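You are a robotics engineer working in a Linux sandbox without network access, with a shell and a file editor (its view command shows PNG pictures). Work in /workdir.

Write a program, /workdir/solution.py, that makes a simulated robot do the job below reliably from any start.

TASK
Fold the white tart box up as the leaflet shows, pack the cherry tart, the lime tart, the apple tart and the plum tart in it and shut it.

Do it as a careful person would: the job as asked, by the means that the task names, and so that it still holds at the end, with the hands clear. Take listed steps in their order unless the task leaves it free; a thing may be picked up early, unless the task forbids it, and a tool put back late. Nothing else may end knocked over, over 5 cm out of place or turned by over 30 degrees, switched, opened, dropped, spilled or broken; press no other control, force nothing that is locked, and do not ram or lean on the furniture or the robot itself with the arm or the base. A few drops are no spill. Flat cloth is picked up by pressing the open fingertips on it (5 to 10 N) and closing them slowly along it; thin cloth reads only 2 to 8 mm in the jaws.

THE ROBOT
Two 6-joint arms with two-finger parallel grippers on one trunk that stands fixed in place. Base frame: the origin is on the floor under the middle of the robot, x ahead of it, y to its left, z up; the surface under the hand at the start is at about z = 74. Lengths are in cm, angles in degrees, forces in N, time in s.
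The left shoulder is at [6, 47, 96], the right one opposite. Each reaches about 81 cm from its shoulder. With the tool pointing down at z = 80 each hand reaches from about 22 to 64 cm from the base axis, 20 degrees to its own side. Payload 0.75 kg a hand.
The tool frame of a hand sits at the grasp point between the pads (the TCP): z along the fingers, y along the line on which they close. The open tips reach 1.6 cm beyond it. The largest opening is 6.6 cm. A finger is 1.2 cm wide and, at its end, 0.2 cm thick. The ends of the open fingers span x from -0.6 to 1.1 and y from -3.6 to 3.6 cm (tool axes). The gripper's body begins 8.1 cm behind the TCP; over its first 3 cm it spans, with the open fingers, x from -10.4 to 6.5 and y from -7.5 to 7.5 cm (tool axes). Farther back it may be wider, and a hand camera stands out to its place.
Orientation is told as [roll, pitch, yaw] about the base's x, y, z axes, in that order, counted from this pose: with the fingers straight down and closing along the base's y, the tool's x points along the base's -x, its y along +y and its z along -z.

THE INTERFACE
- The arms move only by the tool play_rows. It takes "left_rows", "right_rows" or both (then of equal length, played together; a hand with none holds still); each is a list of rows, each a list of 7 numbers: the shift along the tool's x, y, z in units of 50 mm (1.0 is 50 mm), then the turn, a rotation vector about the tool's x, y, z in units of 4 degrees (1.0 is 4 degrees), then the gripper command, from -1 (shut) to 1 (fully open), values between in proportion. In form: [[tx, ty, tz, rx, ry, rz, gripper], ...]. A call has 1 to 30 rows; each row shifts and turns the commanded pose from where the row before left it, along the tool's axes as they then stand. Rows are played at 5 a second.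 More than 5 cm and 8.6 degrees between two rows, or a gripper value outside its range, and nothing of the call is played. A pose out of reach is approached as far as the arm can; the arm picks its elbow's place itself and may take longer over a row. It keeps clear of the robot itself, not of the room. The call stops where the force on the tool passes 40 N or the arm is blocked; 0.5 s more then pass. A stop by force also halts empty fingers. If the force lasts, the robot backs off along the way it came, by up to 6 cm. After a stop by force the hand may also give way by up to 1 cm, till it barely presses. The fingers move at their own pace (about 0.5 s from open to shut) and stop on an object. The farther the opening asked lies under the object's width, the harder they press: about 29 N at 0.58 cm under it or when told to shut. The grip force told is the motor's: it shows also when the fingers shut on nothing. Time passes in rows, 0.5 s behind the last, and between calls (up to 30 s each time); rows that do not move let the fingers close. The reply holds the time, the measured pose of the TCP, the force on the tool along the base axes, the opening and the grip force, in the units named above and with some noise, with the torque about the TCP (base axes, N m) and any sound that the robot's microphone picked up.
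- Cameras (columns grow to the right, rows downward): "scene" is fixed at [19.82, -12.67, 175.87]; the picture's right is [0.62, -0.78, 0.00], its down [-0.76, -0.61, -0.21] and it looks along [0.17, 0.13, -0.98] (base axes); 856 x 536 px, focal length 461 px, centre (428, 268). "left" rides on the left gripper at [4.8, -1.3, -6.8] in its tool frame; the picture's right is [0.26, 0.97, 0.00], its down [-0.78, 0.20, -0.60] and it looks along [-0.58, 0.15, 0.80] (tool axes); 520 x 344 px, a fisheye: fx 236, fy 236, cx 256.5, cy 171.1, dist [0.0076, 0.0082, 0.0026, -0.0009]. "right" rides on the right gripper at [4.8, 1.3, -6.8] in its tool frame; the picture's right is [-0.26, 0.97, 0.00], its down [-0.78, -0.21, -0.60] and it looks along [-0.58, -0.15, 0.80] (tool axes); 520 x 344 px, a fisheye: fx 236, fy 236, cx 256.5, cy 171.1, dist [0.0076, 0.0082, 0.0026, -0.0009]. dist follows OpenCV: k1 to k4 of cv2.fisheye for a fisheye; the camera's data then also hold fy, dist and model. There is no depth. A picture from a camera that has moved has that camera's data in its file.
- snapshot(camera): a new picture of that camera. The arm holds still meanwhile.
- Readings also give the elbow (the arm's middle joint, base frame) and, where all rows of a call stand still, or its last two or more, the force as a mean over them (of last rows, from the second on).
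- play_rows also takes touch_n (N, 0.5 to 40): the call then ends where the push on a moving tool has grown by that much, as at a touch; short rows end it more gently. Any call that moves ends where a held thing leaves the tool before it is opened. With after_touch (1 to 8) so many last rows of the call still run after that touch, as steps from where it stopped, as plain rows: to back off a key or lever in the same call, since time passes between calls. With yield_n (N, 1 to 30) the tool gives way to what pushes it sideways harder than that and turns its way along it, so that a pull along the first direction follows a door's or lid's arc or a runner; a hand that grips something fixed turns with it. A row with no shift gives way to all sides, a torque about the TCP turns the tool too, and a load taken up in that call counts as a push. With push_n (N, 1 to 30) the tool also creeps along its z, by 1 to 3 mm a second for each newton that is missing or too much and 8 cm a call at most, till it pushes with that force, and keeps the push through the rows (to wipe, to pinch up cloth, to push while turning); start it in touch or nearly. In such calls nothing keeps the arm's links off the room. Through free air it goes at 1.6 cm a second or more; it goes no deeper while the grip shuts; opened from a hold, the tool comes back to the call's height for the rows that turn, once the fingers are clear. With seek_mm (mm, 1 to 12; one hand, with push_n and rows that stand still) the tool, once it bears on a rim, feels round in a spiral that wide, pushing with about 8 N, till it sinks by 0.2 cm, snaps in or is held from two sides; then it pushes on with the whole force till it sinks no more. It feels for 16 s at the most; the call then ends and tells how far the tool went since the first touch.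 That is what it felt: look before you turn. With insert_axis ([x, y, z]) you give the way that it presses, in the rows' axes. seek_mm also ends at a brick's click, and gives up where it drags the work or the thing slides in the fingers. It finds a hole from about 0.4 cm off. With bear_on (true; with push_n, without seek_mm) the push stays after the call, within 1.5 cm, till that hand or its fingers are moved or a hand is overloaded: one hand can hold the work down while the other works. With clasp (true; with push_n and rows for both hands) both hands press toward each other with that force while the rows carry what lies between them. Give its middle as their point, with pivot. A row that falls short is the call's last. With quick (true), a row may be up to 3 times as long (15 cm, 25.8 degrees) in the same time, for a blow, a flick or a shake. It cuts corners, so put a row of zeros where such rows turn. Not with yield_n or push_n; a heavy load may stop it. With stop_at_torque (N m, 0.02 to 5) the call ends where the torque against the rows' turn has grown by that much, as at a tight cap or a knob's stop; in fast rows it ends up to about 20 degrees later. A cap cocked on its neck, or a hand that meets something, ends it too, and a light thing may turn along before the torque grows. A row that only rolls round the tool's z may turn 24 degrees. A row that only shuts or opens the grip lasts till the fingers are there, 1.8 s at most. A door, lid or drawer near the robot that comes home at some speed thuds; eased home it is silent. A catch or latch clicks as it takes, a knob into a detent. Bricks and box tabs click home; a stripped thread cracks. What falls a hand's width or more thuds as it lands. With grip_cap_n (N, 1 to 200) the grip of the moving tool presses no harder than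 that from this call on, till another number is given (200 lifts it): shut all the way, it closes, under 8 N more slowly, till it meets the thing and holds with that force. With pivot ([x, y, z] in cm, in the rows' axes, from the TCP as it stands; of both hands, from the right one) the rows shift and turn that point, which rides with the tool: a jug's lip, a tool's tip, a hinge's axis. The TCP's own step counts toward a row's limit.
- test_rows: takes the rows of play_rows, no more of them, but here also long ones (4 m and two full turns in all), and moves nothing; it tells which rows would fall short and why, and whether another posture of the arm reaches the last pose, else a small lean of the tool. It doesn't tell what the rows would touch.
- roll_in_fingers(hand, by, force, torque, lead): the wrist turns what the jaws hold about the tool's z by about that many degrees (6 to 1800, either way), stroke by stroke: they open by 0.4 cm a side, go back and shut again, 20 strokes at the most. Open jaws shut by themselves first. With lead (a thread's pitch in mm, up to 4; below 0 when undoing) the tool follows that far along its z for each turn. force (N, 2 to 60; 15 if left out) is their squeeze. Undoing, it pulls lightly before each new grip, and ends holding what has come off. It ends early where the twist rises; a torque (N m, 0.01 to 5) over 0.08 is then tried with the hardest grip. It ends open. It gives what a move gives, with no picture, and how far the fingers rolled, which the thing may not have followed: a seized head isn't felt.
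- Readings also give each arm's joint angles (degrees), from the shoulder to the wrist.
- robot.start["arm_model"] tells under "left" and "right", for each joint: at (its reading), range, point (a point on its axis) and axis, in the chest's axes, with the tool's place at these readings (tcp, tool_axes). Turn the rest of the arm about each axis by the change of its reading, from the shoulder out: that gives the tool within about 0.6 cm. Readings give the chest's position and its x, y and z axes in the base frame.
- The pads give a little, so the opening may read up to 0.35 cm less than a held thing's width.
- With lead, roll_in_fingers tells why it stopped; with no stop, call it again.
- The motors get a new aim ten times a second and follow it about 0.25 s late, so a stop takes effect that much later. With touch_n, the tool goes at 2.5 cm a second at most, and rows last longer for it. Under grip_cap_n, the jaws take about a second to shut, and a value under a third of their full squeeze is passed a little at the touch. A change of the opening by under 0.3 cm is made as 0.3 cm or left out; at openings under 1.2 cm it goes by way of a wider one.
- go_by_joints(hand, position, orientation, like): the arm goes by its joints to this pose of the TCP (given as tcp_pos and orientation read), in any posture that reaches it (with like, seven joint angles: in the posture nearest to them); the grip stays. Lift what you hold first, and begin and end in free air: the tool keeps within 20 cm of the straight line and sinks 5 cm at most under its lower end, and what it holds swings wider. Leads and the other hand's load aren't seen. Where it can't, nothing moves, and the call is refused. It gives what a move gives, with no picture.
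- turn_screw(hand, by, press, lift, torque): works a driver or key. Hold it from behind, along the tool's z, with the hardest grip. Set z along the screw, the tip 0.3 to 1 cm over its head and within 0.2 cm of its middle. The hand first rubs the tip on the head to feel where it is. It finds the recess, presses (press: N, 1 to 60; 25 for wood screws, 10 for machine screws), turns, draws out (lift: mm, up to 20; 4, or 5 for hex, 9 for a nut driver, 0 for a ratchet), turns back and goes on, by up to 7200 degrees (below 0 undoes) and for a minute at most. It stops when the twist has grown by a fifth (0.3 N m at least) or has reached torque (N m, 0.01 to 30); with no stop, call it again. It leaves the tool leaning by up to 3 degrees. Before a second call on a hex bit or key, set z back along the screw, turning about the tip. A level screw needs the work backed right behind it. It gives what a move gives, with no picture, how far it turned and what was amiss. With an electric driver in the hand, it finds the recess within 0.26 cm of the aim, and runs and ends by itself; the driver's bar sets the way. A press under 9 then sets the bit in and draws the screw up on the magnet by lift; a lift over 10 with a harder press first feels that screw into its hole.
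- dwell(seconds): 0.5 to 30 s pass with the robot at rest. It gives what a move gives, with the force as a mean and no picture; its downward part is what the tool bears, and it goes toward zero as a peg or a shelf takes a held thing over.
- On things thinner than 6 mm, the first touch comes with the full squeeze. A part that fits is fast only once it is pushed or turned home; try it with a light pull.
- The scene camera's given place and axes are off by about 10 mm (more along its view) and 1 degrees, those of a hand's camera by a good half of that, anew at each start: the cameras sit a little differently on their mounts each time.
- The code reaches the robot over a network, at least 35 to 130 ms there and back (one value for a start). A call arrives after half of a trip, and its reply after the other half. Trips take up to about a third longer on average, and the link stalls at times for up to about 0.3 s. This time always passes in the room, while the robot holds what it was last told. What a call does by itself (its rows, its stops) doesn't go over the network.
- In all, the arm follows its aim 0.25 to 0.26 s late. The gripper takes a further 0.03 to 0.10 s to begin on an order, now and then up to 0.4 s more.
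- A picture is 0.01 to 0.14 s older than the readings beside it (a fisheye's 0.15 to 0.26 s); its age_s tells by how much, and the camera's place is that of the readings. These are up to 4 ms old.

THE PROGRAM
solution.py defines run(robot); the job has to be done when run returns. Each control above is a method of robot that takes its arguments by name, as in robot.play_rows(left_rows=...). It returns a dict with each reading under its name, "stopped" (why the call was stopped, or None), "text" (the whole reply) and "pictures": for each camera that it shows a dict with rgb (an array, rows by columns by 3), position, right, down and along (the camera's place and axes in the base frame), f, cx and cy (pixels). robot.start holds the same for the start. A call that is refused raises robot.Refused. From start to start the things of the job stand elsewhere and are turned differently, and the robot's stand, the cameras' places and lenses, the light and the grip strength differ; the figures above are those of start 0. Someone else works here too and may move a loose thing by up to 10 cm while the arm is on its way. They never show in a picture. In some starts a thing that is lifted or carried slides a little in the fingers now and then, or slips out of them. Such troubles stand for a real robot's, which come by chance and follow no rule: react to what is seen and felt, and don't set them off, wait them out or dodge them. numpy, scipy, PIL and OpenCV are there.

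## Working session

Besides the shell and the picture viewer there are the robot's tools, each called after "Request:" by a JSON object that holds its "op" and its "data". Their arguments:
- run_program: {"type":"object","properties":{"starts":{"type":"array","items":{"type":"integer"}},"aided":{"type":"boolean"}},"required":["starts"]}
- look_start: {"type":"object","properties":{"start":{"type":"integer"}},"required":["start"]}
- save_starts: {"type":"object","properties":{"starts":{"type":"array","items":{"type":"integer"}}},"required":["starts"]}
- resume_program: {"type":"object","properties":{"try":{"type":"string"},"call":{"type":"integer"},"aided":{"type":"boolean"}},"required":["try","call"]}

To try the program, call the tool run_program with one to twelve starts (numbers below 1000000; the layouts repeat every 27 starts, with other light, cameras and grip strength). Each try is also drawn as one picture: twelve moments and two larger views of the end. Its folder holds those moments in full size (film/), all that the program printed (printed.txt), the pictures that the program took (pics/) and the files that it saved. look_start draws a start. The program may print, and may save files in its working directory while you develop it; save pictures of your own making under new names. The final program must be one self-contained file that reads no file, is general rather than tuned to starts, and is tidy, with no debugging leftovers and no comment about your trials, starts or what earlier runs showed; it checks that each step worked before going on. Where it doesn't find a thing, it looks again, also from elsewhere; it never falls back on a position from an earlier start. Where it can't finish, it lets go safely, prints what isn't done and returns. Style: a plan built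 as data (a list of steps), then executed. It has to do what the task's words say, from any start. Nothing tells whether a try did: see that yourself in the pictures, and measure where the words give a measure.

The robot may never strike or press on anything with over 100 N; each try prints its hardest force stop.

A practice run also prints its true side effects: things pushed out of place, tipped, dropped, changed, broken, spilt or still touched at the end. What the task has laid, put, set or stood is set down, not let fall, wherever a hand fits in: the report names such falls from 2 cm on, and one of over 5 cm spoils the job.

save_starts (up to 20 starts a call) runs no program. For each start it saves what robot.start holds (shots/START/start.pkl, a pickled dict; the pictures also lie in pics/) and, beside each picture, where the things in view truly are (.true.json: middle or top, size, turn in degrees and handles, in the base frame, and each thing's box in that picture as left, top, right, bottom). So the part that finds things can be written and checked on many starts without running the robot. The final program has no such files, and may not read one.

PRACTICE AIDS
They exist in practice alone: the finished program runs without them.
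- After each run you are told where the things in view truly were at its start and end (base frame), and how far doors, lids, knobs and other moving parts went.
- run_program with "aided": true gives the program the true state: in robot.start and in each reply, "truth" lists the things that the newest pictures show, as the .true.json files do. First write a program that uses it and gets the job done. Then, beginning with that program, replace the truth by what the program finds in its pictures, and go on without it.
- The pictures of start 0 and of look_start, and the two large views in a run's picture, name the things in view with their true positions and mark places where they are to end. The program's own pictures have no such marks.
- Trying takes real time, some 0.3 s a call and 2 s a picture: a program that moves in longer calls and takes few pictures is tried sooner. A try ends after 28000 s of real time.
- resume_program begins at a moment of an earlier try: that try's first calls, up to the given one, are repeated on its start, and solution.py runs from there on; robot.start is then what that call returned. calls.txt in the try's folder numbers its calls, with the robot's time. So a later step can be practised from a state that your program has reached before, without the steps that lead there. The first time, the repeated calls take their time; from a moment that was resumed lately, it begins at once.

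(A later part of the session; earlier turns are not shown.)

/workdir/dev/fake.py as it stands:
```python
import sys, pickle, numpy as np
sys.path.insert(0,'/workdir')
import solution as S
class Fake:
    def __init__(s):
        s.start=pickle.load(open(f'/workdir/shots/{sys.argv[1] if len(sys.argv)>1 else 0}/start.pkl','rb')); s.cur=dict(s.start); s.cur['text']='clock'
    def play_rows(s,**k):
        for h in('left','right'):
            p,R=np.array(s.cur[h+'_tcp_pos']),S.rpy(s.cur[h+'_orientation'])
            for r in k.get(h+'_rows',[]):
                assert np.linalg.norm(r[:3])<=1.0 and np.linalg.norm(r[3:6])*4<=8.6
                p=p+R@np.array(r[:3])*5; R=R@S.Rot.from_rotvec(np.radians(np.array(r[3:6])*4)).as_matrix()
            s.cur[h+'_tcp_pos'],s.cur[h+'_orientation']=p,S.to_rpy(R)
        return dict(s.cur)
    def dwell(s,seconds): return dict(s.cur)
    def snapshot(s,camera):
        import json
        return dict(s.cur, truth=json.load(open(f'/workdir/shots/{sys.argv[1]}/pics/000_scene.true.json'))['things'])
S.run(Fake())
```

```bash
cd /workdir/src; cat st.py lg.py sn.py util.py fake.py; python3 st.py 058; ls /workdir /workdir/runs | head -120
```

```text
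# st.py RUNPREFIX : one line per step
import sys,re,glob
for d in sorted(glob.glob(f'/workdir/runs/{sys.argv[1]}*')):
    print('==',d.split('/')[-1]); T={}; name=None; out=''; box=''
    for l in open(d+'/log.txt'):
        if l.startswith('STEP'):
            if out: print(out[:330])
            w=l.split(); name=w[7].strip("[',") if len(w)>7 else None; out=f"{w[1]}@{w[4]} {' '.join(w[6:8]).strip(',')}:".replace("['",'').replace("'",'').replace('crease_panel ','').replace('[]','')
        elif 'TRUTH' in l:
            t=l.split('TRUTH')[1]; i=t.index('{'); T=T|{name:0}|eval(t[i:]) if name and eval(t[i:]) else T; b=eval(t[:i]); box=b or box
        elif 'SEE' in l:
            d=eval(l[l.index('{'):l.index('}')+1]); sh=float(l.split()[-1])
            if name in T or name in d: out+=f" {T.get(name,0):.0f}"+(f"(see {d.get(name,0):.0f})" if abs(d.get(name,0)-T.get(name,0))>4 else '')
            else: out+=' .'
            if sh<.55: out+=f'[share {sh}]'
        elif 'stroke' in l: w=l.split(); out+=f" <{w[2]},{w[3]}>"
        elif 'RETRY' in l or 'FAILED' in l or 'left the tool' in l: out+=' !'+l.strip()[:60] if 'left the tool' not in l else ' ~'
        elif 'heard' in l: out+=' *'+re.search(r'heard[^\'"]*',l)[0][6:46]
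        elif 'ASIDE' in l: out+=' '+' '.join(l.split()[1:])
        elif 'SET' in l: out+=' set'
    print(out[:330])
# lg.py RUN from to [moves] : short log
import sys,re,glob
L=open(sorted(glob.glob(f'/workdir/runs/{sys.argv[1]}*'))[-1]+'/log.txt').read().split('\n'); a,b=int(sys.argv[2]),int(sys.argv[3]); mv=len(sys.argv)>4
step=-1; last=None; T={}
for l in L:
    if l.startswith('STEP'): step=int(l.split()[1])
    if not a<=step<=b: continue
    if l.startswith('[') and not mv: continue
    if 'TRUTH' in l:
        h,t=l.split('TRUTH'); i=t.index('{'); d={k:v for k,v in eval(t[i:]).items() if abs(v)>2 or abs(T.get(k,0))>2}; ch={k:v for k,v in d.items() if abs(v-T.get(k,0))>0.9}; T.update(ch)
        if not ch and t[:i]==last: continue
        last=t[:i]; l=h+t[:i]+str(ch)
    if 'SEE' in l:
        i,j=l.index('{'),l.index('}')+1; d=eval(l[i:j]); l=l[:i]+str({k:d.get(k,0) for k in set(d)|set(T) if abs(d.get(k,0)-T.get(k,0))>3})+l[j:]
    l=re.sub(r' T \[.*?\]','',l); l=re.sub(r' +',' ',l).replace('want ','').replace("'",'').replace('[ ','[').replace(' ]',']').replace('. ',' ').replace('.]',']')
    print(l[:170])
# sn.py RUN cols width n n n ... : montage of the snapshots with these call numbers
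import sys
from util import *
runs=sys.argv[1].split(','); ims=[]; lab=[]
for run in runs:
    S={n:(c,r) for n,c,r in snaps(run)}
    for n in map(int,sys.argv[4:]):
        if n in S: c,r=S[n]; ims.append(r['pictures'][c]['rgb']); lab.append(f'{run[-2:]}:{n} {c}')
montage(ims,int(sys.argv[2]),int(sys.argv[3]),labels=lab)
import json, pickle, glob, os, time
import numpy as np
from PIL import Image
np.set_printoptions(precision=2, suppress=True, linewidth=200)
NAMES = {'front':'front wall','rim':'wall top','inner':'inner wall','back':'back wall','lid':'lid','flap':'lid flap',
 'side+':'left side','side-':'right side','wing+':'left lid wing','wing-':'right lid wing',
 'front ear+':'left front ear','front ear-':'right front ear','back ear+':'left back ear','back ear-':'right back ear'}
def shot_truth(i):
    T={}
    for c in ['scene','left','right']:
        for t in json.load(open(f'/workdir/shots/{i}/pics/000_{c}.true.json'))['things']: T[t['name']]=t
    return T
def shot(i): return pickle.load(open(f'/workdir/shots/{i}/start.pkl','rb'))
def load_pic(path):
    p=json.load(open(path+'.json')); p['rgb']=np.array(Image.open(path+'.png').convert('RGB')); return p
def montage(ims, cols, w, out='/tmp/m.png', labels=None):
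    from PIL import ImageDraw
    ims=[Image.fromarray(i) if isinstance(i,np.ndarray) else i for i in ims]
    ims=[i.resize((w,int(i.height*w/i.width)),Image.LANCZOS) for i in ims]
    h=max(i.height for i in ims); M=Image.new('RGB',(cols*w,-(-len(ims)//cols)*h))
    for k,i in enumerate(ims):
        if labels: ImageDraw.Draw(i).text((3,3),str(labels[k]),fill=(0,255,255))
        M.paste(i,((k%cols)*w,(k//cols)*h))
    M.save(out); print(M.size)
def overlay(view, box, scale=2):
    import cv2
    im=cv2.resize(view.rgb,None,fx=scale,fy=scale,interpolation=cv2.INTER_CUBIC).copy()
    P,px,n,o=view.outline(box)
    if len(P):
        off,cl=view.find_edges(px,n,4)
        for p,c,d in zip(px,cl,off): cv2.circle(im,tuple(int(v) for v in ((p+.5)*scale-.5).round()),1,(0,200,0) if c and abs(d-view.own[6])<1.2 else (255,0,0),-1)
    return im
def snaps(run):
    run=sorted(glob.glob(f'/workdir/runs/{run}*'))[-1]; out=[]
    with open(run+'/snaps.pkl','rb') as f:
        while True:
            try: out.append(pickle.load(f))
            except EOFError: return out
def true_flat(T):
    """x,y,yaw from the parts' centres of a flat blank"""
    c=np.array(T['white tart box']['centre'][:2]); A=[];B=[]
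    for n,uv in (('lid flap',(0,-30.7)),('lid',(0,-20.9)),('inner wall',(0,16.45)),('wall top',(0,13.6)),('front wall',(0,10.72)),('back wall',(0,-10.72)),('left side',(10.72,0)),('right side',(-10.72,0)),('',(0,0))):
        t=T.get(('white tart box '+n).strip())
        if t: A.append(uv); B.append(t['centre'][:2])
    A=np.array(A,float);B=np.array(B); a=A-A.mean(0); b=B-B.mean(0)
    th=np.arctan2((a[:,0]*b[:,1]-a[:,1]*b[:,0]).sum(),(a*b).sum()); R=np.array([[np.cos(th),-np.sin(th)],[np.sin(th),np.cos(th)]])
    return (*(B.mean(0)-R@A.mean(0)),np.degrees(th))
class _Un(pickle.Unpickler):
    def persistent_load(self, name): return self.G[name]
def load_state(run,k,G):
    u=_Un(open(sorted(glob.glob(f'/workdir/runs/{run}*'))[-1]+f'/state{k}.pkl','rb')); u.G=G; return u.load()[1]
def truth_folds(r,old=None):
    T={t['name']:t for t in r.get('truth') or []}
    return (old or {})|{k:T['white tart box '+v]['now'] for k,v in NAMES.items() if 'white tart box '+v in T}
class Replay:
    """a robot that serves recorded snapshots"""
    def __init__(s,job,S): s.job,s.S=job,list(S); job.robot=s
    def snapshot(s,camera):
        n,c,r=s.S.pop(0); assert c==camera,(n,c,camera)
        for a in s.job.arms.arm.values(): a.read(r)
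        return r
import sys, os, pickle, json, numpy as np
N=int(sys.argv[1]) if len(sys.argv)>1 else 0; os.environ['START']=str(N)
sys.path.insert(0,'/workdir')
import runpy, types
S=types.SimpleNamespace(**runpy.run_path('/workdir/solution.py'))
from scipy.spatial.transform import Rotation as Rot
from util import *
class Fake:
    Refused=RuntimeError
    def __init__(s):
        s.start=shot(N%27); s.start['truth']=list(shot_truth(N%27).values()); s.cur=dict(s.start); s.cur['text']='clock'; s.rows=0
    def play_rows(s,**k):
        for h in('left','right'):
            p,R=np.array(s.cur[h+'_tcp_pos']),Rot.from_euler('xyz',s.cur[h+'_orientation'],degrees=True).as_matrix()@S.TOOL_DOWN
            for r in k.get(h+'_rows',[]):
                assert np.linalg.norm(r[:3])<=1.0 and np.linalg.norm(r[3:6])*4<=8.6
                p=p+R@np.array(r[:3])*5; R=R@Rot.from_rotvec(np.radians(np.array(r[3:6])*4)).as_matrix(); s.cur[h+'_width']=round((r[6]+1)*3.3,2)
            s.cap=k.get('grip_cap_n',getattr(s,'cap',200))
            if s.cap==S.GENTLE: s.cur[h+'_width']=max(s.cur[h+'_width'],5.2)
            s.cur[h+'_tcp_pos'],s.cur[h+'_orientation']=p,Rot.from_matrix(R@S.TOOL_DOWN).as_euler('xyz',degrees=True)
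        s.cur['clock']+=.6+.2*max(len(k.get(h+'_rows',[])) for h in('left','right'))
        return dict(s.cur)
    def go_by_joints(s,hand,position,orientation,like):
        s.cur[hand+'_tcp_pos'],s.cur[hand+'_orientation']=position,orientation; s.cur['clock']+=2; return dict(s.cur)
    def dwell(s,seconds): return dict(s.cur)
    def snapshot(s,camera): return dict(s.cur)
FOLD={}
def look(job,cameras,scans=()):
    for folds in scans:
        if len(folds[0])>1: job.box=job.box.but(folds[next(FOLD.setdefault(str(folds[0]),iter([-1]*50)))]); continue
        for n in folds[0]:
            if 'ear' in n and len(scans)==3 and 'side' in str(scans[0][0]): continue
            job.box=job.box.but({n:next(FOLD.setdefault(n,iter([0]+([28] if n=='inner' else [28,52] if n=='flap' else [28,53] if 'ear' not in n else [])+[90 if n not in('inner','flap') else 52]*50)))})
    return 1
if not os.environ.get('REAL_LOOK'): S.Job.look=look
G=S.scout.__globals__; G['locate_tart']=lambda view,name,near: np.array(near)
_scout=G['scout']; _like=S.Ground.likeness
S.Ground.likeness=lambda g,looks,name: np.float32(g.off(np.array(shot_truth(N%27)[name+' tart']['centre']))<.5)
S.Job.view=lambda job,c: S.View(shot(N%27)['pictures'][c],S.Stand())
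_fit=G['fit']
def fit(box,*a,**k): return S.Box(*true_flat(shot_truth(N%27))),1
S.Job.edge=property(lambda j: min(true_flat(shot_truth(N%27))[0]-17,32), lambda j,v: None); G['fit']=fit; G['search']=lambda box,*a: box
F=Fake(); S.run(F); print('!! sim time',F.cur['clock'])
== 058_start0
0@0 find_box :
1@14 scout :
2@26 make_room : lime [ 50.5 -33.5] 0.7 set
3@43 side-: . . <0,44> 20 <0,40> 31 <0,40> 67 67 67 <-9,44> ~ 82
4@105 inner: 0 0 <0,44> 17 <0,40> 29
5@133 side+: 0 0 <0,44> 0 <0,44> 11 <0,44> 24 0(see 26) 24 <0,44> 33 <0,44> 72 <0,32> 81
6@211 fold_ears [1]: 0 0 0
7@236 fold_ears [-1]: 0 0
8@257 roll_front :
9@281 review : 0
10@284 pack cherry]: set
11@299 pack lime]: set
12@314 pack apple]: set
13@328 pack plum]: set
14@345 review : 0
15@349 flap: 0 0 <0,44> 6 <0,44> 30 <0,44> 57
16@386 wing+: 0 0 <0,44> 15 <0,44> 34 <0,44> 80 <0,44> 94
17@436 wing-: 0 0 <0,44> 0 <0,44> 0 <0,44> 25 <0,32> 33 33 33 <0,32> 61 <0,32> 85 <0,32> 91
18@525 review : 0
19@528 shut_lid :
20@561 wait :
21@563 :
== 058_start15
0@0 find_box :
1@14 scout :
2@26 make_room : cherry [46. 37.] 1.2 set
3@39 side-: . . <0,32> 0(see 12) <18,44> 0(see 26) <9,36> 0(see 31) <18,40> 0(see 64) 0(see 64) 0(see 64) <18,40> ~ 0(see 80) <18,32> 0(see 81)
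4@120 inner: 0 0 <0,44> 16 <0,40> 27
5@148 side+: 0 81(see 0) <-9,44> 81(see 20) <0,44> 81(see 34) 0(see 34) 81(see 33) <-9,44> 81(see 76) <0,32> 81
6@208 fold_ears [1]: 0 0 0 !RETRY a pose is out of reach 0 0 0 !RETRY the ears would not stay in !FAILED the ears would not stay in
== 058_start16
0@0 find_box :
1@14 scout :
2@26 make_room : cherry [42.25 29.25] 1.2 set
3@39 side-: . . <0,32> 13 <-18,44> 29 <-18,40> 40 <-18,40> ~ 74 74 74 <-18,36> 82
4@110 inner: 0 0 <0,44> 15 <0,44> 30
5@138 side+: 0 0 <0,44> 20 <0,44> 36 <0,44> ~ 76 0(see 75) 76 <0,32> 82
6@200 fold_ears [1]: 0 0 0
7@225 fold_ears [-1]: 0 0
8@246 roll_front : !FAILED stopped in row 4 (left hand): the force on the tool p
== 058_start19
0@0 find_box :
1@14 scout :
2@26 make_room : lime [ 37. -37.25] 1.2 set
3@41 side-: . . <0,44> 22 <0,44> 35 <0,40> 70 <-9,40> 83
4@91 inner: 0 0 <0,44> 15 <0,40> 26
5@119 side+: 0 0 <0,44> ~ 20 <0,44> 35 <0,44> 75 <0,32> 81
6@170 fold_ears [1]: 0 0 0
7@195 fold_ears [-1]: 0 0
8@216 roll_front : ~
9@243 review : 0
10@247 pack cherry]: set
11@262 pack lime]: set
12@276 pack apple]: set !RETRY the apple tart is not where it was set down !RETRY the apple tart is not where it was seen !FAILED the apple tart is not where it was seen
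== 058_start21
0@0 find_box :
1@14 scout :
2@26 make_room : lime [ 44.5 -37. ] 1.2 set
3@41 side-: . . . <0,32> 13 <-18,44> 28 <-9,36> 33 <-18,40> 66 66 66 <-18,40> ~ 82
4@116 inner: 0 0 <0,44> 15 <0,40> 28
5@144 side+: 0 0 <0,44> 13 <0,44> 27 <0,44> 39 0(see 40) 39 <0,44> 76 <0,32> 78 <0,32> 83
6@224 fold_ears [1]: 0 0 0 !RETRY a pose is out of reach 0 !RETRY a pose is out of reach 0 0 0 !RETRY a pose is out of reach 0 0 0 !RETRY the ears would not stay in !FAILED the ears would not stay in
/workdir:
dev
pics
runs
shots
solution.py
src
start0

/workdir/runs:
003_start0
004_start0
005_start0
006_start0
007_start0
008_start0
009_start0
010_start1
010_start2
010_start3
010_start4
011_start0
012_start0
013_start0
014_start0
015_start108
015_start27
015_start54
015_start81
016_start100
016_start19
016_start46
016_start73
017_start13
018_start13
019_start13
020_start13
021_start13
021_start40
021_start67
022_start67
023_start67
024_start10
024_start19
024_start26
024_start3
025_start10
025_start13
025_start26
026_start10
026_start13
026_start26
027_start16
027_start19
027_start9
028_start100
028_start19
028_start46
028_start73
029_start100
029_start16
029_start19
030_start16
030_start19
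031_start0
032_start0
032_start16
032_start9
033_start16
033_start19
034_start16
034_start19
035_start16
035_start19
036_start19
037_start19
038_start19
039_start19
040_start19
041_start19
042_start19
043_start19
044_start19
045_start16
045_start19
046_start16
046_start9
047_start19
048_start19
049_start19
050_start19
051_start19
052_start19
053_start19
054_start19
055_start19
056_start19
057_start0
057_start15
057_start16
057_start21
058_start0
058_start15
058_start16
058_start19
058_start21
```

View /workdir/start0/pics/000_scene.png

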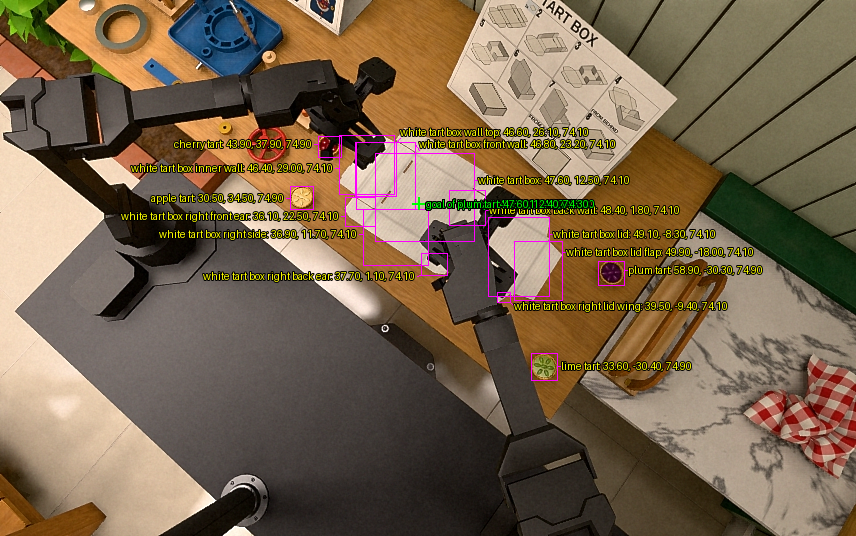

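```bash
cd /workdir/src; python3 lg.py 058_start21 6 6 1 | head -70
```

```text
STEP 6 after call 224 t=322 fold_ears [1]
[225] t=325 l [-0 11 2.8] off [0.01 -0.14 0.25] r [-0.3 -0 0] F [1 0 2] w 2.98 gf 0.1
[225] t=325 r [-0 -19 2.8] off [-0.72 0.27 -0.01] r [0.1 0.3 1.2] F [0 0 2] w 3.04 gf 0.0
[226] t=331 l [2.74 9.72 11] off [0.03 0.02 -0.21] r [-0.1 0.1 -0.2] F [1 0 -4] w 2.98 gf 0.1
[226] t=331 r [0.27 -20.18 11] off [-0.24 0.05 -0.09] r [-0.2 0.4 0.1] F [0 1 -4] w 3.04 gf 0.0
 [227] left ([40.3, 1.7, 74.2], 1.0, 0) {inner: 28.0, front ear+: -2.8, front ear-: -5.9, back ear+: -2.8, back ear-: -5.9}
 SEE [40.09 1.74 0.34] {side-: 80.3, side+: 82.0} 0.85
[229] t=333 l [-2 10.34 14.74] off [0.13 -0.12 -0.03] r [-0.3 -0 -0] F [3 -4 -2] w 6.58 gf 0.1
[229] t=333 r [-2 -11 13] off [-0.43 0.36 -0.15] r [0.3 0.2 0.7] F [1 -0 2] w 6.55 gf 0.0
 [230] left ([40.3, 1.7, 74.2], 1.0, 0) {side-: 80.7}
 SEE [40.05 1.81 0.31] {side+: 82.1} 0.71
[232] t=336 l [-12.9 29.26 21.6] off [0.14 -0.35 -0] r [-0.6 -0.2 -0.1] F [3 -3 1] w 6.58 gf 0.0
[233] t=340 r [-0 -5 2] off [-0.57 0.22 -0.16] r [0.2 0.2 0.4] F [1 1 2] w 1.03 gf 0.0
[234] t=341 r [-0 -5 0.3] off [-0.7 0.05 0.2] r [-0.2 0.5 0.9] F [-3 -3 24] w 0.97 gf 0.0
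[235] t=346 l [11.83 13.28 9.26] off [0.11 -0.15 0.06] r [-0 -0.1 -0.2] F [-7 3 2] w 0.6 gf 0.1
[236] t=350 l [4.6 5 2.2] off [-0.07 -0.59 0.25] r [-0.5 -0.2 -0] F [-6 5 1] w 5.19 gf 0.1
 [237] right ([40.4, 1.8, 74.1], 1.0, 0) {side+: 80.6, front ear+: 136.8}
[238] t=353 l [7.8 3.2 1.8] off [0.02 -0.22 0.13] r [-0 0.3 -0.1] F [-10 7 3] w 1.06 gf 14.5
 [239] right ([40.5, 1.8, 74.1], 0.0, 0) {side+: 83.0, front ear+: 172.0}
[240] t=357 l [2.5 7 10] off [0.18 -0.05 -0.2] r [-0.1 0.2 0] F [-1 2 -2] w 6.42 gf 0.0
[241] t=359 l [-12.28 13.27 9.26] off [0.39 -0.07 -0.25] r [0 -0.2 -0.1] F [3 -2 -4] w 1.02 gf 0.0
[242] t=362 l [-4.6 5 2.2] off [0.03 -0.21 0.14] r [-0.7 -0.1 0.1] F [-2 4 2] w 5.19 gf 0.1
 [243] right ([40.5, 1.8, 74.1], 0.0, 0) {front ear+: 93.6, front ear-: 137.3}
[244] t=366 l [-7.8 3.2 1.8] off [0.56 0 0.16] r [-0.3 -0.5 0.7] F [3 -2 0] w 1.05 gf 15.5
 [245] right ([40.5, 1.8, 74.1], 1.0, 0) {side-: 82.3, front ear-: 172.0}
[246] t=370 l [-2.5 7 10] off [0.3 0.09 -0.12] r [-0.2 0.1 0.1] F [0 1 -4] w 6.38 gf 0.1
[247] t=375 l [-2 10.34 14.74] off [0.06 -0.21 0.06] r [-0.2 0.2 0.1] F [0 -2 -3] w 6.38 gf 0.0
[247] t=375 r [-2 -10.34 14.74] off [-0.54 0.1 -0.27] r [0.2 0.7 0.7] F [6 5 -1] w 6.6 gf 0.0
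 [248] left ([40.3, 1.6, 74.1], 0.0, 0) {front ear-: 93.6}
 SEE [40.13 1.65 0.3] {front ear-: -48.0} 0.66
[250] t=378 l [-12.98 29.42 21.6] off [0.04 -0.11 0.08] r [-0.5 -0.2 -0.2] F [3 -3 0] w 6.38 gf 0.1
[251] t=382 r [0 -5 2] off [-0.6 0.16 -0.26] r [-0.1 0.3 0.5] F [-1 1 3] w 0.94 gf 0.2
[252] t=383 r [0 -5 0.3] off [-0.68 0.07 0.18] r [-0.1 0.3 1.1] F [-6 -7 25] w 0.89 gf 0.0
[253] t=388 l [-15.95 11.8 9.26] off [0.19 -0.05 -0.17] r [-0.1 0.5 0.8] F [1 0 1] w 0.66 gf 0.0
 !!EASE 254 left [-1.3 4] [-49.04 36.77 125.32 -118.61 28.5 -24.83]
 !! ["left hand out of reach, approached as far as the arm can: row 4 (row 4: the arm would meet the robots body; short by 0.9 cm and 0.0 degrees)"]
[254] t=390 l [-4.6 5 2.2] off [-8.71 5.83 1.38] r [-20 0.1 0.2] F [-1 2 3] w 0.66 gf 0.0
 RETRY a pose is out of reach
 !!EASE 255 left [-0.3 2] [-48.26 30.4 126.68 -108.92 26.71 -35.16]
[255] t=393 l [-15.91 14.38 13] off [0.02 0.17 -0.08] r [0.2 -0.2 -0.3] F [-1 0 -4] w 1.86 gf 0.1
[257] t=398 r [-0.14 -6.79 13] off [-0.61 -1.03 -3.25] r [-3.1 2.3 0.6] F [-1 -0 -4] w 2.07 gf 0.1
[259] t=404 l [-2 10.34 14.74] off [-0.05 -0.06 -0.03] r [-0.1 -0.1 -0.1] F [-4 3 -0] w 6.6 gf 0.0
[259] t=404 r [-2 -10.34 14.74] off [0.27 0.1 -0.01] r [-0 -0 -0] F [3 3 -2] w 6.6 gf 0.0
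 [260] left ([39.7, -0.6, 74.1], 1.0, 0) {}
 SEE [39.54 -0.55 0.53] {front ear-: -48.0} 0.72
[262] t=407 l [-12.25 31.66 21.6] off [-0.05 -0.38 0.07] r [-0.1 -0.4 -0.2] F [2 -3 1] w 6.6 gf 0.0
[263] t=410 r [0 -5 2] off [-0.13 -0.03 -0.14] r [-0.3 0.1 0.2] F [-1 -1 2] w 0.94 gf 0.1
[264] t=412 r [0 -5 0.3] off [-0.26 -0.16 0.16] r [-0.5 0.3 0.6] F [-5 -4 22] w 0.85 gf 0.2
[265] t=417 l [-15.98 11.8 9.26] off [-0.06 0.08 -0.28] r [0.2 0.4 -0.1] F [2 -0 0] w 0.6 gf 0.0
 !!EASE 266 left [-2 4] [-53.07 37.73 122.54 -120.91 26.4 -26.79]
 !! ["left hand out of reach, approached as far as the arm can: row 4 (row 4: the arm would meet the robots body; short by 1.1 cm and 1.0 degrees)"]
[266] t=418 l [-4.6 5 2.2] off [-8.85 5.93 1.4] r [-20 -0.1 -0.3] F [-1 1 4] w 0.6 gf 0.0
 RETRY a pose is out of reach
 !!EASE 267 left [-1.1 0] [-53 33.07 123.31 -113.46 24.67 -34.66]
[267] t=422 l [-16.05 14.5 13] off [0.01 0.04 -0.11] r [0.4 0.2 0.2] F [1 1 -3] w 1.8 gf 0.1
[269] t=427 r [0.27 -6.99 13] off [-0.37 -0.92 -2.96] r [-2.8 1.8 0.4] F [-1 0 -4] w 2.07 gf 0.0
[271] t=434 l [0 11 2.8] off [-0.24 -0.07 0.26] r [-0.1 -0.2 -0.1] F [1 -1 2] w 3.0 gf 0.0
[271] t=434 r [0 -19 2.8] off [0.04 -0.04 0.08] r [0.1 -0.1 0.2] F [1 2 2] w 2.97 gf 0.0
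[272] t=440 l [0.35 13.72 11] off [-0.05 0.42 -0.15] r [0.3 -0.1 0] F [-0 0 -4] w 3.0 gf 0.0
[272] t=440 r [0.06 -16.28 11] off [-0.11 0.06 0.06] r [-0.1 -0 -0.1] F [-1 -1 -3] w 2.97 gf 0.1
 [273] left ([39.7, 0.2, 74.2], 1.0, 0) {inner: 25.7}
 SEE [39.53 0.19 0.37] {front ear-: -48.0} 0.86
[275] t=442 l [-0 11 2.8] off [-0.03 0.07 -0.04] r [0.2 -0 0.1] F [1 -1 2] w 3.0 gf 0.0
[275] t=442 r [0 -19 2.8] off [0.11 0.02 0.18] r [-0.1 -0 -0.2] F [-0 2 2] w 2.97 gf 0.0
[276] t=448 l [0.32 12.93 11] off [0.36 -0.1 -0.12] r [0 -0.2 -0.1] F [0 -0 -3] w 3.0 gf 0.1
[276] t=448 r [0.11 -17.07 11] off [-0.01 0.08 -0.19] r [-0.2 0.2 -0.1] F [-1 -1 -4] w 2.97 gf 0.0
 [277] left ([40.1, 2.0, 74.2], 0.0, 0) {}
 SEE [39.92 2.06 0.14] {front ear-: -48.0} 0.83
[279] t=450 l [-2 10.34 14.74] off [0.15 -0.05 -0.21] r [0 -0.1 -0.2] F [4 -4 -0] w 6.6 gf 0.0
[279] t=450 r [-2 -11 13] off [0.11 0.19 0.23] r [0.2 -0.2 0.3] F [0 2 2] w 6.57 gf 0.0Exception ignored on flushing sys.stdout:
BrokenPipeError: [Errno 32] Broken pipe
```

```bash
cd /workdir/src; python3 lg.py 058_start15 6 6 1 | head -60
```

```text
STEP 6 after call 208 t=304 fold_ears [1]
[209] t=307 r [0 11 2.8] off [-0.09 0.07 0.11] r [0.1 -0.3 -0.3] F [0 -0 1] w 3.01 gf 0.1
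[209] t=307 l [-0 -19 2.8] off [-0.24 0.01 -0.34] r [0.5 -0.5 -0.6] F [-2 -2 3] w 2.94 gf 0.2
[210] t=313 r [1.4 9.95 11] off [0.22 0.09 0.1] r [-0.1 -0 0] F [0 0 -4] w 3.01 gf 0.1
[210] t=313 l [0.17 -20.02 11] off [0.16 0 -0.23] r [0.3 -0.2 0.3] F [-0 -0 -2] w 2.94 gf 0.1
 [211] left ([40.3, -1.5, 74.2], -179.0, 0) {inner: 26.5, front ear-: -4.8, back ear-: -4.8}
 SEE [40.35 -1.76 180.44] {side-: 79.7, front ear+: -4.9, back ear-: 0, front ear-: 0, back ear+: -3.1, side+: 82.5} 0.87
[213] t=315 r [-2 10.34 14.74] off [-0.03 0.03 0.03] r [-0 -0 0.2] F [2 -4 -1] w 6.59 gf 0.2
[213] t=315 l [-2 -11 13] off [-0.31 0.3 -0.16] r [0.2 -0.1 -0.8] F [0 -0 2] w 6.56 gf 0.2
 [214] left ([40.3, -1.5, 74.2], -179.0, 0) {side+: 80.7}
 SEE [40.38 -1.82 180.44] {side-: 80.2, front ear-: 0, back ear+: -4.1, front ear+: -4.6, back ear-: 0} 0.73
[216] t=318 r [-13.6 29.08 21.6] off [-0.01 0.04 0.22] r [0.3 -0 0.4] F [3 -3 -1] w 6.59 gf 0.0
[217] t=322 l [0 -5 2] off [-0.17 0.16 -0.18] r [0 0 -0.2] F [0 1 1] w 1.02 gf 0.0
[218] t=323 l [0 -5 0.3] off [-0.21 0 0.14] r [0.5 0 -0.6] F [-4 -4 22] w 0.93 gf 0.0
[219] t=328 r [11.94 13.28 9.26] off [0.07 0.08 0.25] r [0.2 0.2 0.1] F [-6 2 2] w 0.51 gf 0.1
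[220] t=331 r [4.6 5 2.2] off [-0.19 -0.33 0.36] r [0.7 0 -0] F [-6 5 2] w 5.18 gf 0.1
 [221] left ([40.3, -1.5, 74.1], -179.0, 0) {side-: 80.6, front ear-: 133.5}
[222] t=334 r [7.8 3.2 1.8] off [-0.14 -0.07 0.28] r [0.1 -0.5 0] F [-5 4 4] w 1.02 gf 16.5
 [223] left ([40.3, -1.5, 74.1], -179.0, 0) {side-: 83.4, front ear-: 172.0}
[224] t=338 r [2.5 7 10] off [0.08 0.15 -0.03] r [0.1 -0.2 -0.3] F [0 0 -2] w 6.37 gf 0.1
[225] t=341 r [-11.7 13.29 9.26] off [-0.08 0.22 -0.03] r [-0.1 0 -0.1] F [2 -3 -3] w 1.02 gf 0.1
[226] t=344 r [-4.6 5 2.2] off [-0.1 -0.12 0.3] r [0.5 0.2 -0.3] F [-3 4 1] w 5.18 gf 0.1
 [227] left ([40.3, -1.6, 74.1], -179.0, 0) {side+: 79.6, front ear+: 135.3, front ear-: 92.8}
[228] t=347 r [-7.8 3.2 1.8] off [0.48 0.22 0.06] r [0.3 0.3 -0.8] F [5 -5 -1] w 0.96 gf 16.6
 [229] left ([40.3, -1.6, 74.1], -179.0, 0) {side+: 83.7, front ear+: 172.0}
[230] t=351 r [-2.5 7 10] off [0.08 0.04 0.12] r [0.1 -0.2 -0.1] F [1 -0 -4] w 6.4 gf 0.1
[231] t=357 r [-2 10.34 14.74] off [0.02 -0.06 0.2] r [0.3 -0.1 0.4] F [0 0 -3] w 6.4 gf 0.1
[231] t=357 l [-2 -10.34 14.74] off [-0.15 0.12 -0.48] r [0.9 -0.5 -0.3] F [5 4 -2] w 6.59 gf 0.1
 [232] left ([40.1, -1.3, 74.1], -179.0, 0) {side+: 82.0, front ear+: 93.3}
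 SEE [40.21 -1.56 180.15] {front ear-: -49.0, back ear+: -4.4, back ear-: 0} 0.67
[234] t=359 r [-13.29 29.41 21.6] off [0.01 0.04 0.31] r [0.2 0.2 -0.1] F [4 -3 0] w 6.4 gf 0.1
[235] t=363 l [0 -5 2] off [-0.18 0.08 -0.24] r [0.4 -0.1 -0.4] F [-0 0 2] w 1.02 gf 0.1
[236] t=364 l [0 -5 0.3] off [-0.16 0 0.16] r [0.4 0.2 -0.8] F [-4 -4 21] w 0.96 gf 0.1
[237] t=370 r [-16.05 11.74 9.26] off [-0.12 0.05 -0.07] r [0 -0.5 -0.3] F [1 0 2] w 0.58 gf 0.1
 !!EASE 238 right [-1.2 4] [48.81 36.87 125.04 117.48 28.59 25.37]
 !! ["right hand out of reach, approached as far as the arm can: row 4 (row 4: the arm would meet the robots body; short by 1.1 cm and 0.0 degrees)"]
[238] t=371 r [-4.6 5 2.2] off [-9.11 5.96 1.57] r [19.7 -0.3 0.2] F [-1 1 2] w 0.58 gf 0.1
 RETRY a pose is out of reach
[239] t=375 l [0.3 -6.85 13] off [-0.42 -0.98 -3.3] r [3 -2.2 0] F [1 0 -3] w 2.14 gf 0.1
 !!EASE 241 right [-0.4 0] [48.81 31.43 125.93 108.43 26.74 35.33]
[241] t=379 r [-16.27 14.51 13] off [-0 -0.12 -0.07] r [0.2 0.2 0.1] F [-1 -0 -4] w 1.79 gf 0.1
[243] t=385 r [-2 10.34 14.74] off [0.1 -0.12 0.14] r [0.1 0 0.2] F [-3 2 1] w 6.59 gf 0.2
[243] t=385 l [-2 -10.34 14.74] off [0.08 0.09 0.12] r [-0.1 0.1 -0.3] F [3 3 -0] w 6.56 gf 0.1
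 [244] left ([39.5, 0.9, 74.1], -179.0, 0) {}
 SEE [39.68 0.66 180.22] {front ear-: 5.4, back ear+: -4.4, back ear-: 0} 0.71
[246] t=388 r [-12.8 31.61 21.6] off [0.06 0.03 0.17] r [0.1 0.4 0.1] F [4 -3 -0] w 6.59 gf 0.1
[247] t=392 l [-0 -5 2] off [-0.06 -0.08 -0.06] r [0.3 -0.3 0.1] F [-1 -1 3] w 1.02 gf 0.0
[248] t=393 l [-0 -5 0.3] off [0.02 -0.15 0.13] r [0.3 0.4 -0.4] F [-1 -2 19] w 0.93 gf 0.2
[249] t=398 r [-11.62 13.29 9.26] off [0.01 0.08 -0.2] r [-0 -0.6 -0.5] F [0 0 2] w 0.64 gf 0.1
[250] t=402 r [-4.6 5 2.2] off [-0.02 -0.3 0.13] r [0.6 0.2 0] F [-3 4 2] w 5.18 gf 0.1
 [251] left ([39.5, 0.9, 74.1], -179.0, 0) {side+: 81.1, front ear+: 136.8}
[252] t=404 r [-7.8 3.2 1.8] off [0.41 0.15 -0.13] r [0.1 0.4 -0.8] F [4 -3 -1] w 0.99 gf 13.7
 [253] left ([39.5, 0.9, 74.1], -179.0, 0) {side+: 83.2, front ear+: 172.0}
[254] t=408 r [-2.5 7 10] off [0.14 -0.07 -0.01] r [-0.1 0.3 -0.1] F [2 -1 -3] w 6.43 gf 0.1
[255] t=414 r [-2 10.34 14.74] off [-0.01 -0.08 -0.03] r [-0 -0.2 0.1] F [-0 0 -3] w 6.43 gf 0.1
[255] t=414 l [-2 -10.34 14.74] off [-0.11 -0.07 -0.11] r [0.5 -0.3 0.1] F [3 3 -2] w 6.59 gf 0.0
 [256] left ([39.3, 1.1, 74.1], -179.0, 0) {side+: 82.0, front ear+: 98.0}
 SEE [39.44 0.87 180.25] {front ear-: 4.4, back ear+: -4.5, front ear+: 93.3, back ear-: 0} 0.71
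[258] t=417 r [-12.57 31.81 21.6] off [0.04 0.02 0.05] r [0.1 0.4 -0.1] F [3 -3 1] w 6.43 gf 0.0
[259] t=420 l [0 -5 2] off [0 -0.05 0.03] r [0.2 0 -0.1] F [0 2 3] w 1.02 gf 0.1
```

```bash
cd /workdir/src; python3 sn.py 058_start21 2 780 248 249; cp /tmp/m.png /tmp/m1.png; python3 sn.py 058_start15 2 780 232 233
```

```text
(1560, 516)
(1560, 516)
```

View /tmp/m1.png

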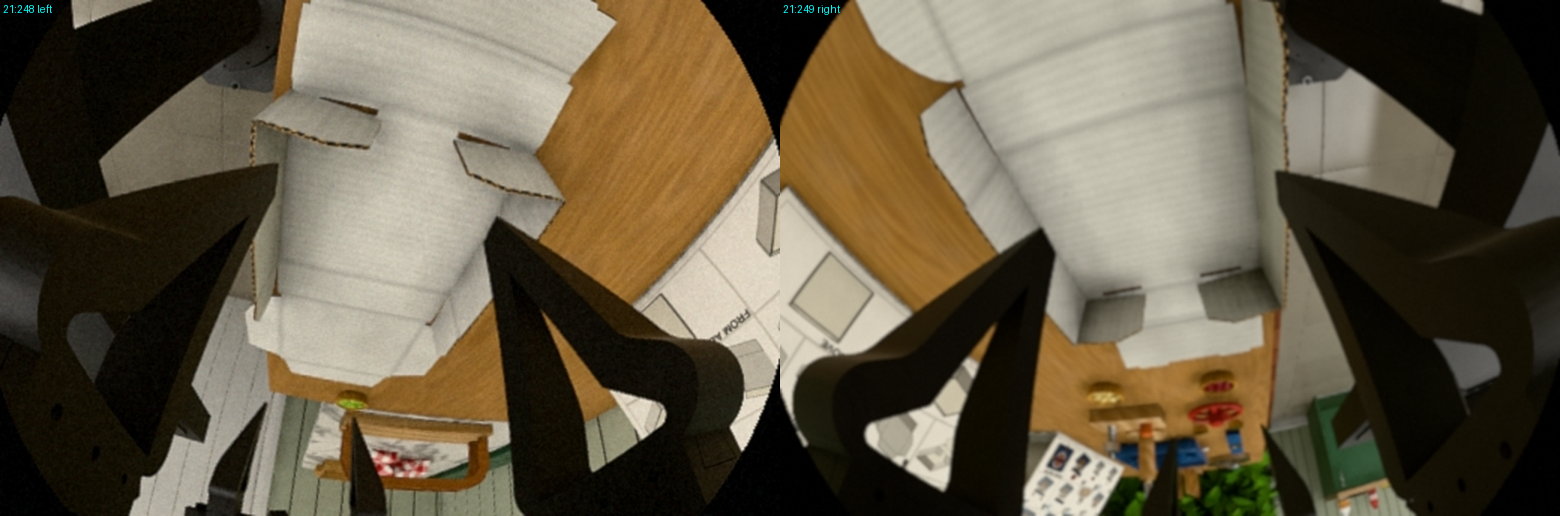

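View /tmp/m.png

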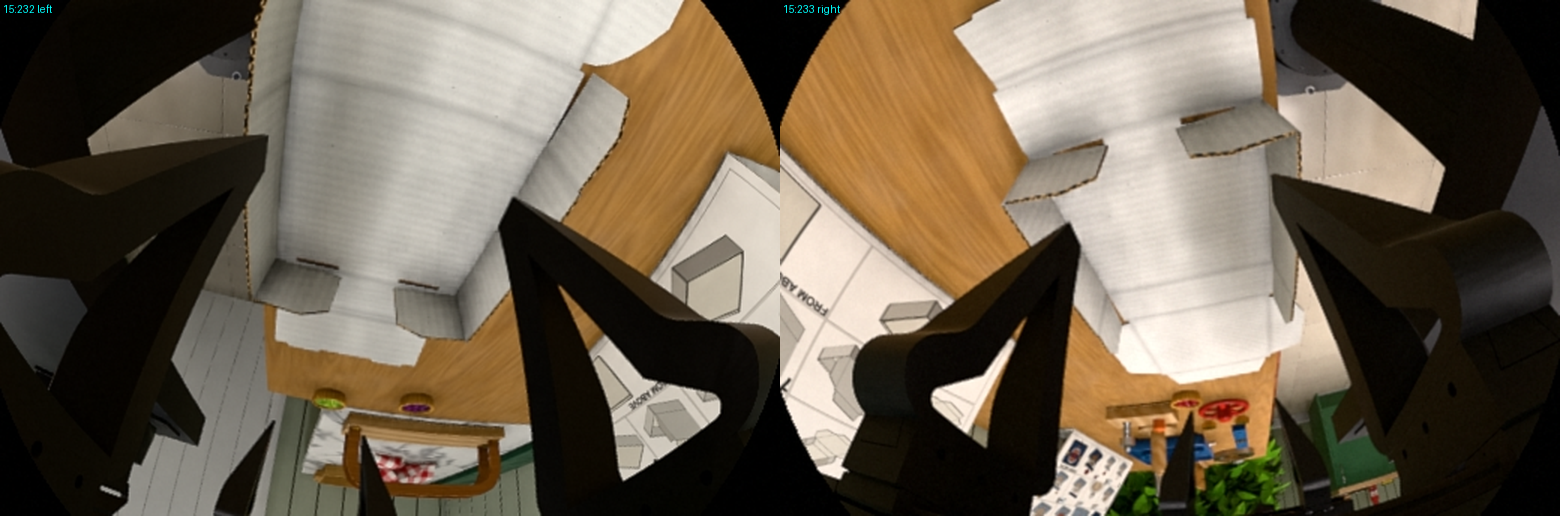

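```bash
cd /workdir/src; for s in 0 19 16; do python3 lg.py 058_start$s 8 9 1; done
```

```text
STEP 8 after call 257 t=383 roll_front []
[258] t=385 l [-12.38 29.17 21.6] off [0.06 0.02 0.24] r [-0.1 -0.1 0.3] F [4 -2 1] w 6.59 gf 0.0
[259] t=389 r [-0 -5.5 2] off [-0.22 -0.08 -0.05] r [-0.4 0 0.4] F [1 -0 2] w 0.97 gf 0.0
[260] t=391 r [-0 -5.5 0.3] off [-0.32 -0.23 -0.03] r [-0.8 -0.1 1.2] F [-4 -3 17] w 0.86 gf 0.0
[261] t=394 l [3.4 22 6] off [0.08 -0.04 0.03] r [0.2 -0 -0] F [-4 2 2] w 0.0 gf 6.4
[262] t=397 l [3.4 16.03 3.83] off [0.26 0.04 0.14] r [-0.5 0.5 1] F [6 -1 -4] w 0.0 gf 6.2
 [263] right ([38.9, 2.2, 74.1], 0.0, 0) {front: 9.3, rim: 5.6, inner: 42.9, side+: 81.5, side-: 82.5, front ear+: 93.4, front ear-: 93.4, back ear+: 91.8, back ear-: 92.
[264] t=400 l [3.4 6.64 8.72] off [0.13 -0.22 0.28] r [-0.4 0.2 0.6] F [-5 4 2] w 5.03 gf 0.1
 [265] right ([38.9, 2.2, 74.1], 0.0, 0) {front: 74.7, rim: 8.8, inner: 51.3}
[266] t=401 l [3.4 4.1 5.4] off [0.18 0.18 -0.15] r [-0.1 0.3 0.4] F [-3 3 3] w 4.8 gf 0.9
 [267] right ([38.9, 2.2, 74.1], 0.0, 0) {front: 87.9, rim: 12.9, inner: 90.2}
[268] t=404 l [3.4 6 2] off [0.23 -0.35 0.99] r [-0.5 -0.7 0.3] F [-4 6 16] w 2.73 gf 14.0
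 [269] right ([38.9, 2.2, 74.1], 0.0, 0) {front: 89.7, rim: 22.8, inner: 119.4, side+: 85.0, side-: 85.2, front ear+: 89.6, front ear-: 89.6}
[270] t=406 l [3.4 7.3 1.3] off [0.24 -0.13 1.06] r [-0.4 -0.5 0.1] F [-3 3 19] w 1.01 gf 14.8
 [271] right ([38.9, 2.2, 74.1], 0.0, 0) {rim: 52.6, inner: 123.9, side+: 87.3, side-: 87.3}
[272] t=413 l [3.4 7.3 1.5] off [-0.11 0.39 -0.17] r [0.7 0.3 -0.1] F [1 -2 -0] w 1.01 gf 4.1
[272] t=413 r [-5.5 7.6 8] off [-0.51 0.09 0.07] r [-0.2 0.2 0.9] F [-3 -9 2] w 0.0 gf 9.0
[273] t=414 r [-5.5 7.6 5.6] off [-0.92 -0.82 -1.38] r [-1.7 1.7 -0.4] F [1 -2 8] w 0.0 gf 8.8
 [274] right ([38.7, 2.7, 74.2], -1.0, 1) {rim: 57.8, inner: 120.0}
[275] t=416 r [-5.5 7.6 5.6] off [-0.94 -0.8 -1.44] r [-1.4 2.1 -0.6] F [2 3 17] w 0.0 gf 8.7
[277] t=418 r [-5.5 7.6 5.6] off [-0.97 -0.82 -1.5] r [-0.9 2.8 -1.1] F [2 2 22] w 0.0 gf 8.7
[279] t=419 r [-5.5 7.6 5.6] off [-1 -0.83 -1.54] r [-0.7 3.1 -1.5] F [2 2 29] w 0.0 gf 8.8
 [280] right ([38.7, 2.7, 74.3], -1.0, 1) {}
[281] t=422 r [-5 -4 12] off [-0.36 0.03 -0.08] r [-0.7 0.1 1] F [3 6 -1] w 0.0 gf 8.5
[281] t=422 l [3.4 6.5 9] off [0.13 0.22 -0.37] r [0.3 0.1 0.1] F [0 -0 -4] w 2.73 gf 1.6
STEP 9 after call 281 t=422 review []
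[282] t=426 l [-2 10.34 14.74] off [0.11 0.17 -0.04] r [0.2 0 0.5] F [5 -4 -0] w 6.59 gf 0.0
[282] t=426 r [-2 -10.34 14.74] off [-0.15 -0.04 0.25] r [-0.2 -0.1 0.8] F [-5 -5 -0] w 6.59 gf 0.0
 [283] left ([39.1, 4.0, 74.1], -1.0, 0) {front: 52.1, rim: 31.6, inner: 70.7, side-: 82.6, front ear+: 88.4, front ear-: 88.3}
 SEE [39.37 3.58 -0.91] {rim: 90.0, inner: 90.0, front: 90.7, side+: 81.7, front ear-: 93.3, front ear+: 93.7} 0.67
STEP 8 after call 216 t=344 roll_front []
[217] t=347 l [-12.26 29.2 21.6] off [0.1 -0.07 -0.02] r [-0.1 -0.1 -0.1] F [4 -3 -0] w 6.6 gf 0.0
[218] t=351 r [-0 -5.5 2] off [-0.27 0.07 -0.21] r [-0.2 -0.1 0.9] F [1 1 2] w 0.9 gf 0.0
[219] t=352 r [-0 -5.5 0.3] off [-0.28 -0.04 0.14] r [-0.4 -0.3 1.5] F [-3 -4 21] w 0.81 gf 0.1
[220] t=356 l [3.4 22 6] off [-0.2 -0.12 -0.02] r [0.2 0.1 -0.2] F [-4 -0 2] w 0.0 gf 3.8
[221] t=359 l [3.4 16.03 3.83] off [0.31 -0.01 0.1] r [-0.1 0 0.8] F [6 -1 -4] w 0.0 gf 3.4
 [222] right ([39.1, 1.6, 74.1], -1.0, 0) {front: 9.2, rim: 7.0, inner: 42.5, side+: 81.4, side-: 83.4, front ear+: 92.7, front ear-: 93.6, back ear+: 92.4, back ear-: 93
[223] t=361 l [3.4 6.64 8.72] off [0.1 -0.14 0.16] r [-0.6 0.1 -0.1] F [-6 5 2] w 5.04 gf 0.0
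 [224] right ([39.1, 1.6, 74.1], -1.0, 0) {front: 78.2, rim: 9.6, inner: 45.9}
[225] t=363 l [3.4 4.1 5.4] off [0.12 0.06 -0.12] r [-0 0.2 -0.1] F [-4 5 4] w 4.8 gf 1.0
 [226] right ([39.1, 1.6, 74.1], -1.0, 0) {front: 89.8, rim: 14.0, inner: 88.8}
[227] t=365 l [3.4 6 2] off [0.16 -0.51 1.29] r [-0.9 -0.6 0.1] F [-9 9 20] w 2.97 gf 30.3
 [228] right ([39.1, 1.6, 74.1], -1.0, 0) {rim: 23.0, inner: 114.3, side+: 84.0, side-: 84.5, front ear+: 89.5, front ear-: 89.6}
[229] t=368 l [3.4 7.3 1.3] off [0.19 -0.55 1.79] r [-0.9 -1 -0.2] F [-3 1 21] w 1.89 gf 24.2
 [230] right ([39.1, 1.6, 74.1], -1.0, 0) {rim: 37.1, inner: 120.2, side+: 86.2, side-: 86.3}
[231] t=370 l [3.4 5.81 2] off [-0.06 0.01 -0.05] r [0.3 0.2 -0.2] F [-5 7 -0] w 2.31 gf 6.2
[232] t=372 l [3.4 7.3 1.3] off [0.11 -0.06 0.49] r [-0.1 -0.6 -0.3] F [3 -4 6] w 0.81 gf 32.4
 [233] right ([39.2, 1.5, 74.1], -1.0, 0) {rim: 57.9, inner: 121.5, side+: 87.6, side-: 87.6}
[234] t=378 l [3.4 7.3 1.5] off [-0.07 0.11 0.14] r [0.1 -0.1 -0.3] F [2 -2 -0] w 0.96 gf 5.2
[234] t=378 r [-5.5 7.6 8] off [-0.37 -0 0.13] r [0.4 -0.2 0.6] F [-2 -8 2] w 0.0 gf 25.8
 !! [stopped in row 5 (left hand): the held thing left the tool; the commanded pose is now the measured one]
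[235] t=380 r [-5.5 7.6 5.6] off [-0.79 -0.78 -0.96] r [-1.4 1.3 -0.2] F [-1 -3 0] w 0.0 gf 25.6
 [236] right ([39.0, 1.8, 74.3], -1.0, 1) {rim: 59.0, inner: 120.4}
[237] t=382 r [-5.5 7.6 5.6] off [-0.76 -0.78 -1] r [-0.7 1.8 -1.2] F [-3 -7 23] w 0.0 gf 25.3
[239] t=384 r [-5.5 7.6 5.6] off [-0.74 -0.77 -1.02] r [-0.5 2.3 -1.5] F [-2 -7 28] w 0.0 gf 25.2
 [240] right ([39.0, 1.8, 74.2], -1.0, 1) {}
[241] t=386 r [-5.5 7.6 5.6] off [-0.74 -0.8 -1.04] r [-0.3 2.7 -2] F [-0 -3 34] w 0.0 gf 25.4
 [242] right ([39.0, 1.8, 74.2], -1.0, 0) {}
[243] t=389 r [-5 -4 12] off [-0.2 -0 -0.23] r [-0.1 0.3 0] F [2 6 -2] w 0.0 gf 25.6
[243] t=389 l [3.4 6.5 9] off [-0.17 0.24 -0.46] r [0.3 -0 -0.4] F [-0 1 -4] w 2.7 gf 1.8
STEP 9 after call 243 t=389 review []
[244] t=392 l [-2 10.34 14.74] off [-0.08 -0.04 -0.12] r [-0 -0.1 -0.1] F [5 -6 0] w 6.6 gf 0.0
[244] t=392 r [-2 -10.34 14.74] off [0.1 0.08 -0.1] r [-0 -0.2 0.1] F [-3 -3 0] w 6.6 gf 0.1
 [246] left ([39.1, 3.2, 74.1], -1.0, 0) {front: 52.1, rim: 32.1, inner: 71.5, side-: 83.6, front ear+: 88.3, front ear-: 88.5}
 SEE [39.23 3.49 -1.07] {inner: 90.0, rim: 90.0, front ear+: 94.8, front ear-: 94.3, side+: 81.2, front: 90.7} 0.68
STEP 8 after call 246 t=387 roll_front []
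[247] t=390 l [-13.31 29.02 21.6] off [0.03 -0.05 0.26] r [-0.5 -0.3 -0.3] F [4 -4 1] w 6.58 gf 0.0
[248] t=394 r [0 -5.5 2] off [-0.23 0.02 -0.22] r [-0.3 0.3 0.3] F [-0 1 2] w 1.03 gf 0.1
[249] t=396 r [0 -5.5 0.3] off [-0.23 0.01 0.11] r [-0.4 0.2 0.8] F [-5 -5 23] w 0.95 gf 0.0
[250] t=399 l [3.4 22 6] off [-0.13 -0.01 0.01] r [-0.1 0.1 -0.4] F [-5 1 3] w 0.03 gf 0.1
[251] t=402 l [3.4 16.03 3.83] off [0.17 0.11 0.09] r [-0.2 0.5 0.4] F [5 0 -4] w 0.01 gf 0.0
 [252] right ([40.2, 2.1, 74.1], -1.0, 0) {front: 9.2, rim: 6.0, inner: 44.0, side+: 82.3, side-: 82.6, front ear+: 92.8, front ear-: 93.5, back ear+: 92.7, back ear-: 93
[253] t=405 l [3.4 6.64 8.72] off [0.04 -0.03 0.33] r [-0.7 0.3 0.2] F [-4 5 2] w 5.05 gf 0.0
 [254] right ([40.2, 2.1, 74.1], -1.0, 0) {front: 73.6, rim: 9.6, inner: 52.6}
[255] t=407 l [3.4 4.1 5.4] off [0.08 -0.18 0.48] r [-0.8 -0 -0.1] F [-4 4 8] w 4.74 gf 1.1
 [256] right ([40.2, 2.1, 74.1], -1.0, 0) {front: 93.3, rim: 13.6, inner: 75.8, side+: 78.7, side-: 81.4, front ear+: 108.3, front ear-: 115.6}
[257] t=409 l [3.4 6 2] off [0.22 -1.24 3.54] r [-3 -1.2 0] F [-17 16 31] w 3.98 gf 33.6
 [258] right ([40.2, 2.1, 74.1], -1.0, 0) {rim: 8.9, inner: 84.6, side+: 80.0, front ear-: 118.0}
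 !! [stopped in row 4 (left hand): the force on the tool passed its limit at 43 N (the readings are from after the stop); the commanded pose is now the measured one]
[259] t=410 l [3.4 7.3 1.3] off [0.29 -1.78 4.23] r [-2.8 -1.6 -0.1] F [1 1 0] w 4.06 gf 3.9
FAILED stopped in row 4 (left hand): the force on the tool passed its limit at 43 N (the readings are from after the stop); the commanded pose is now the measured one
```

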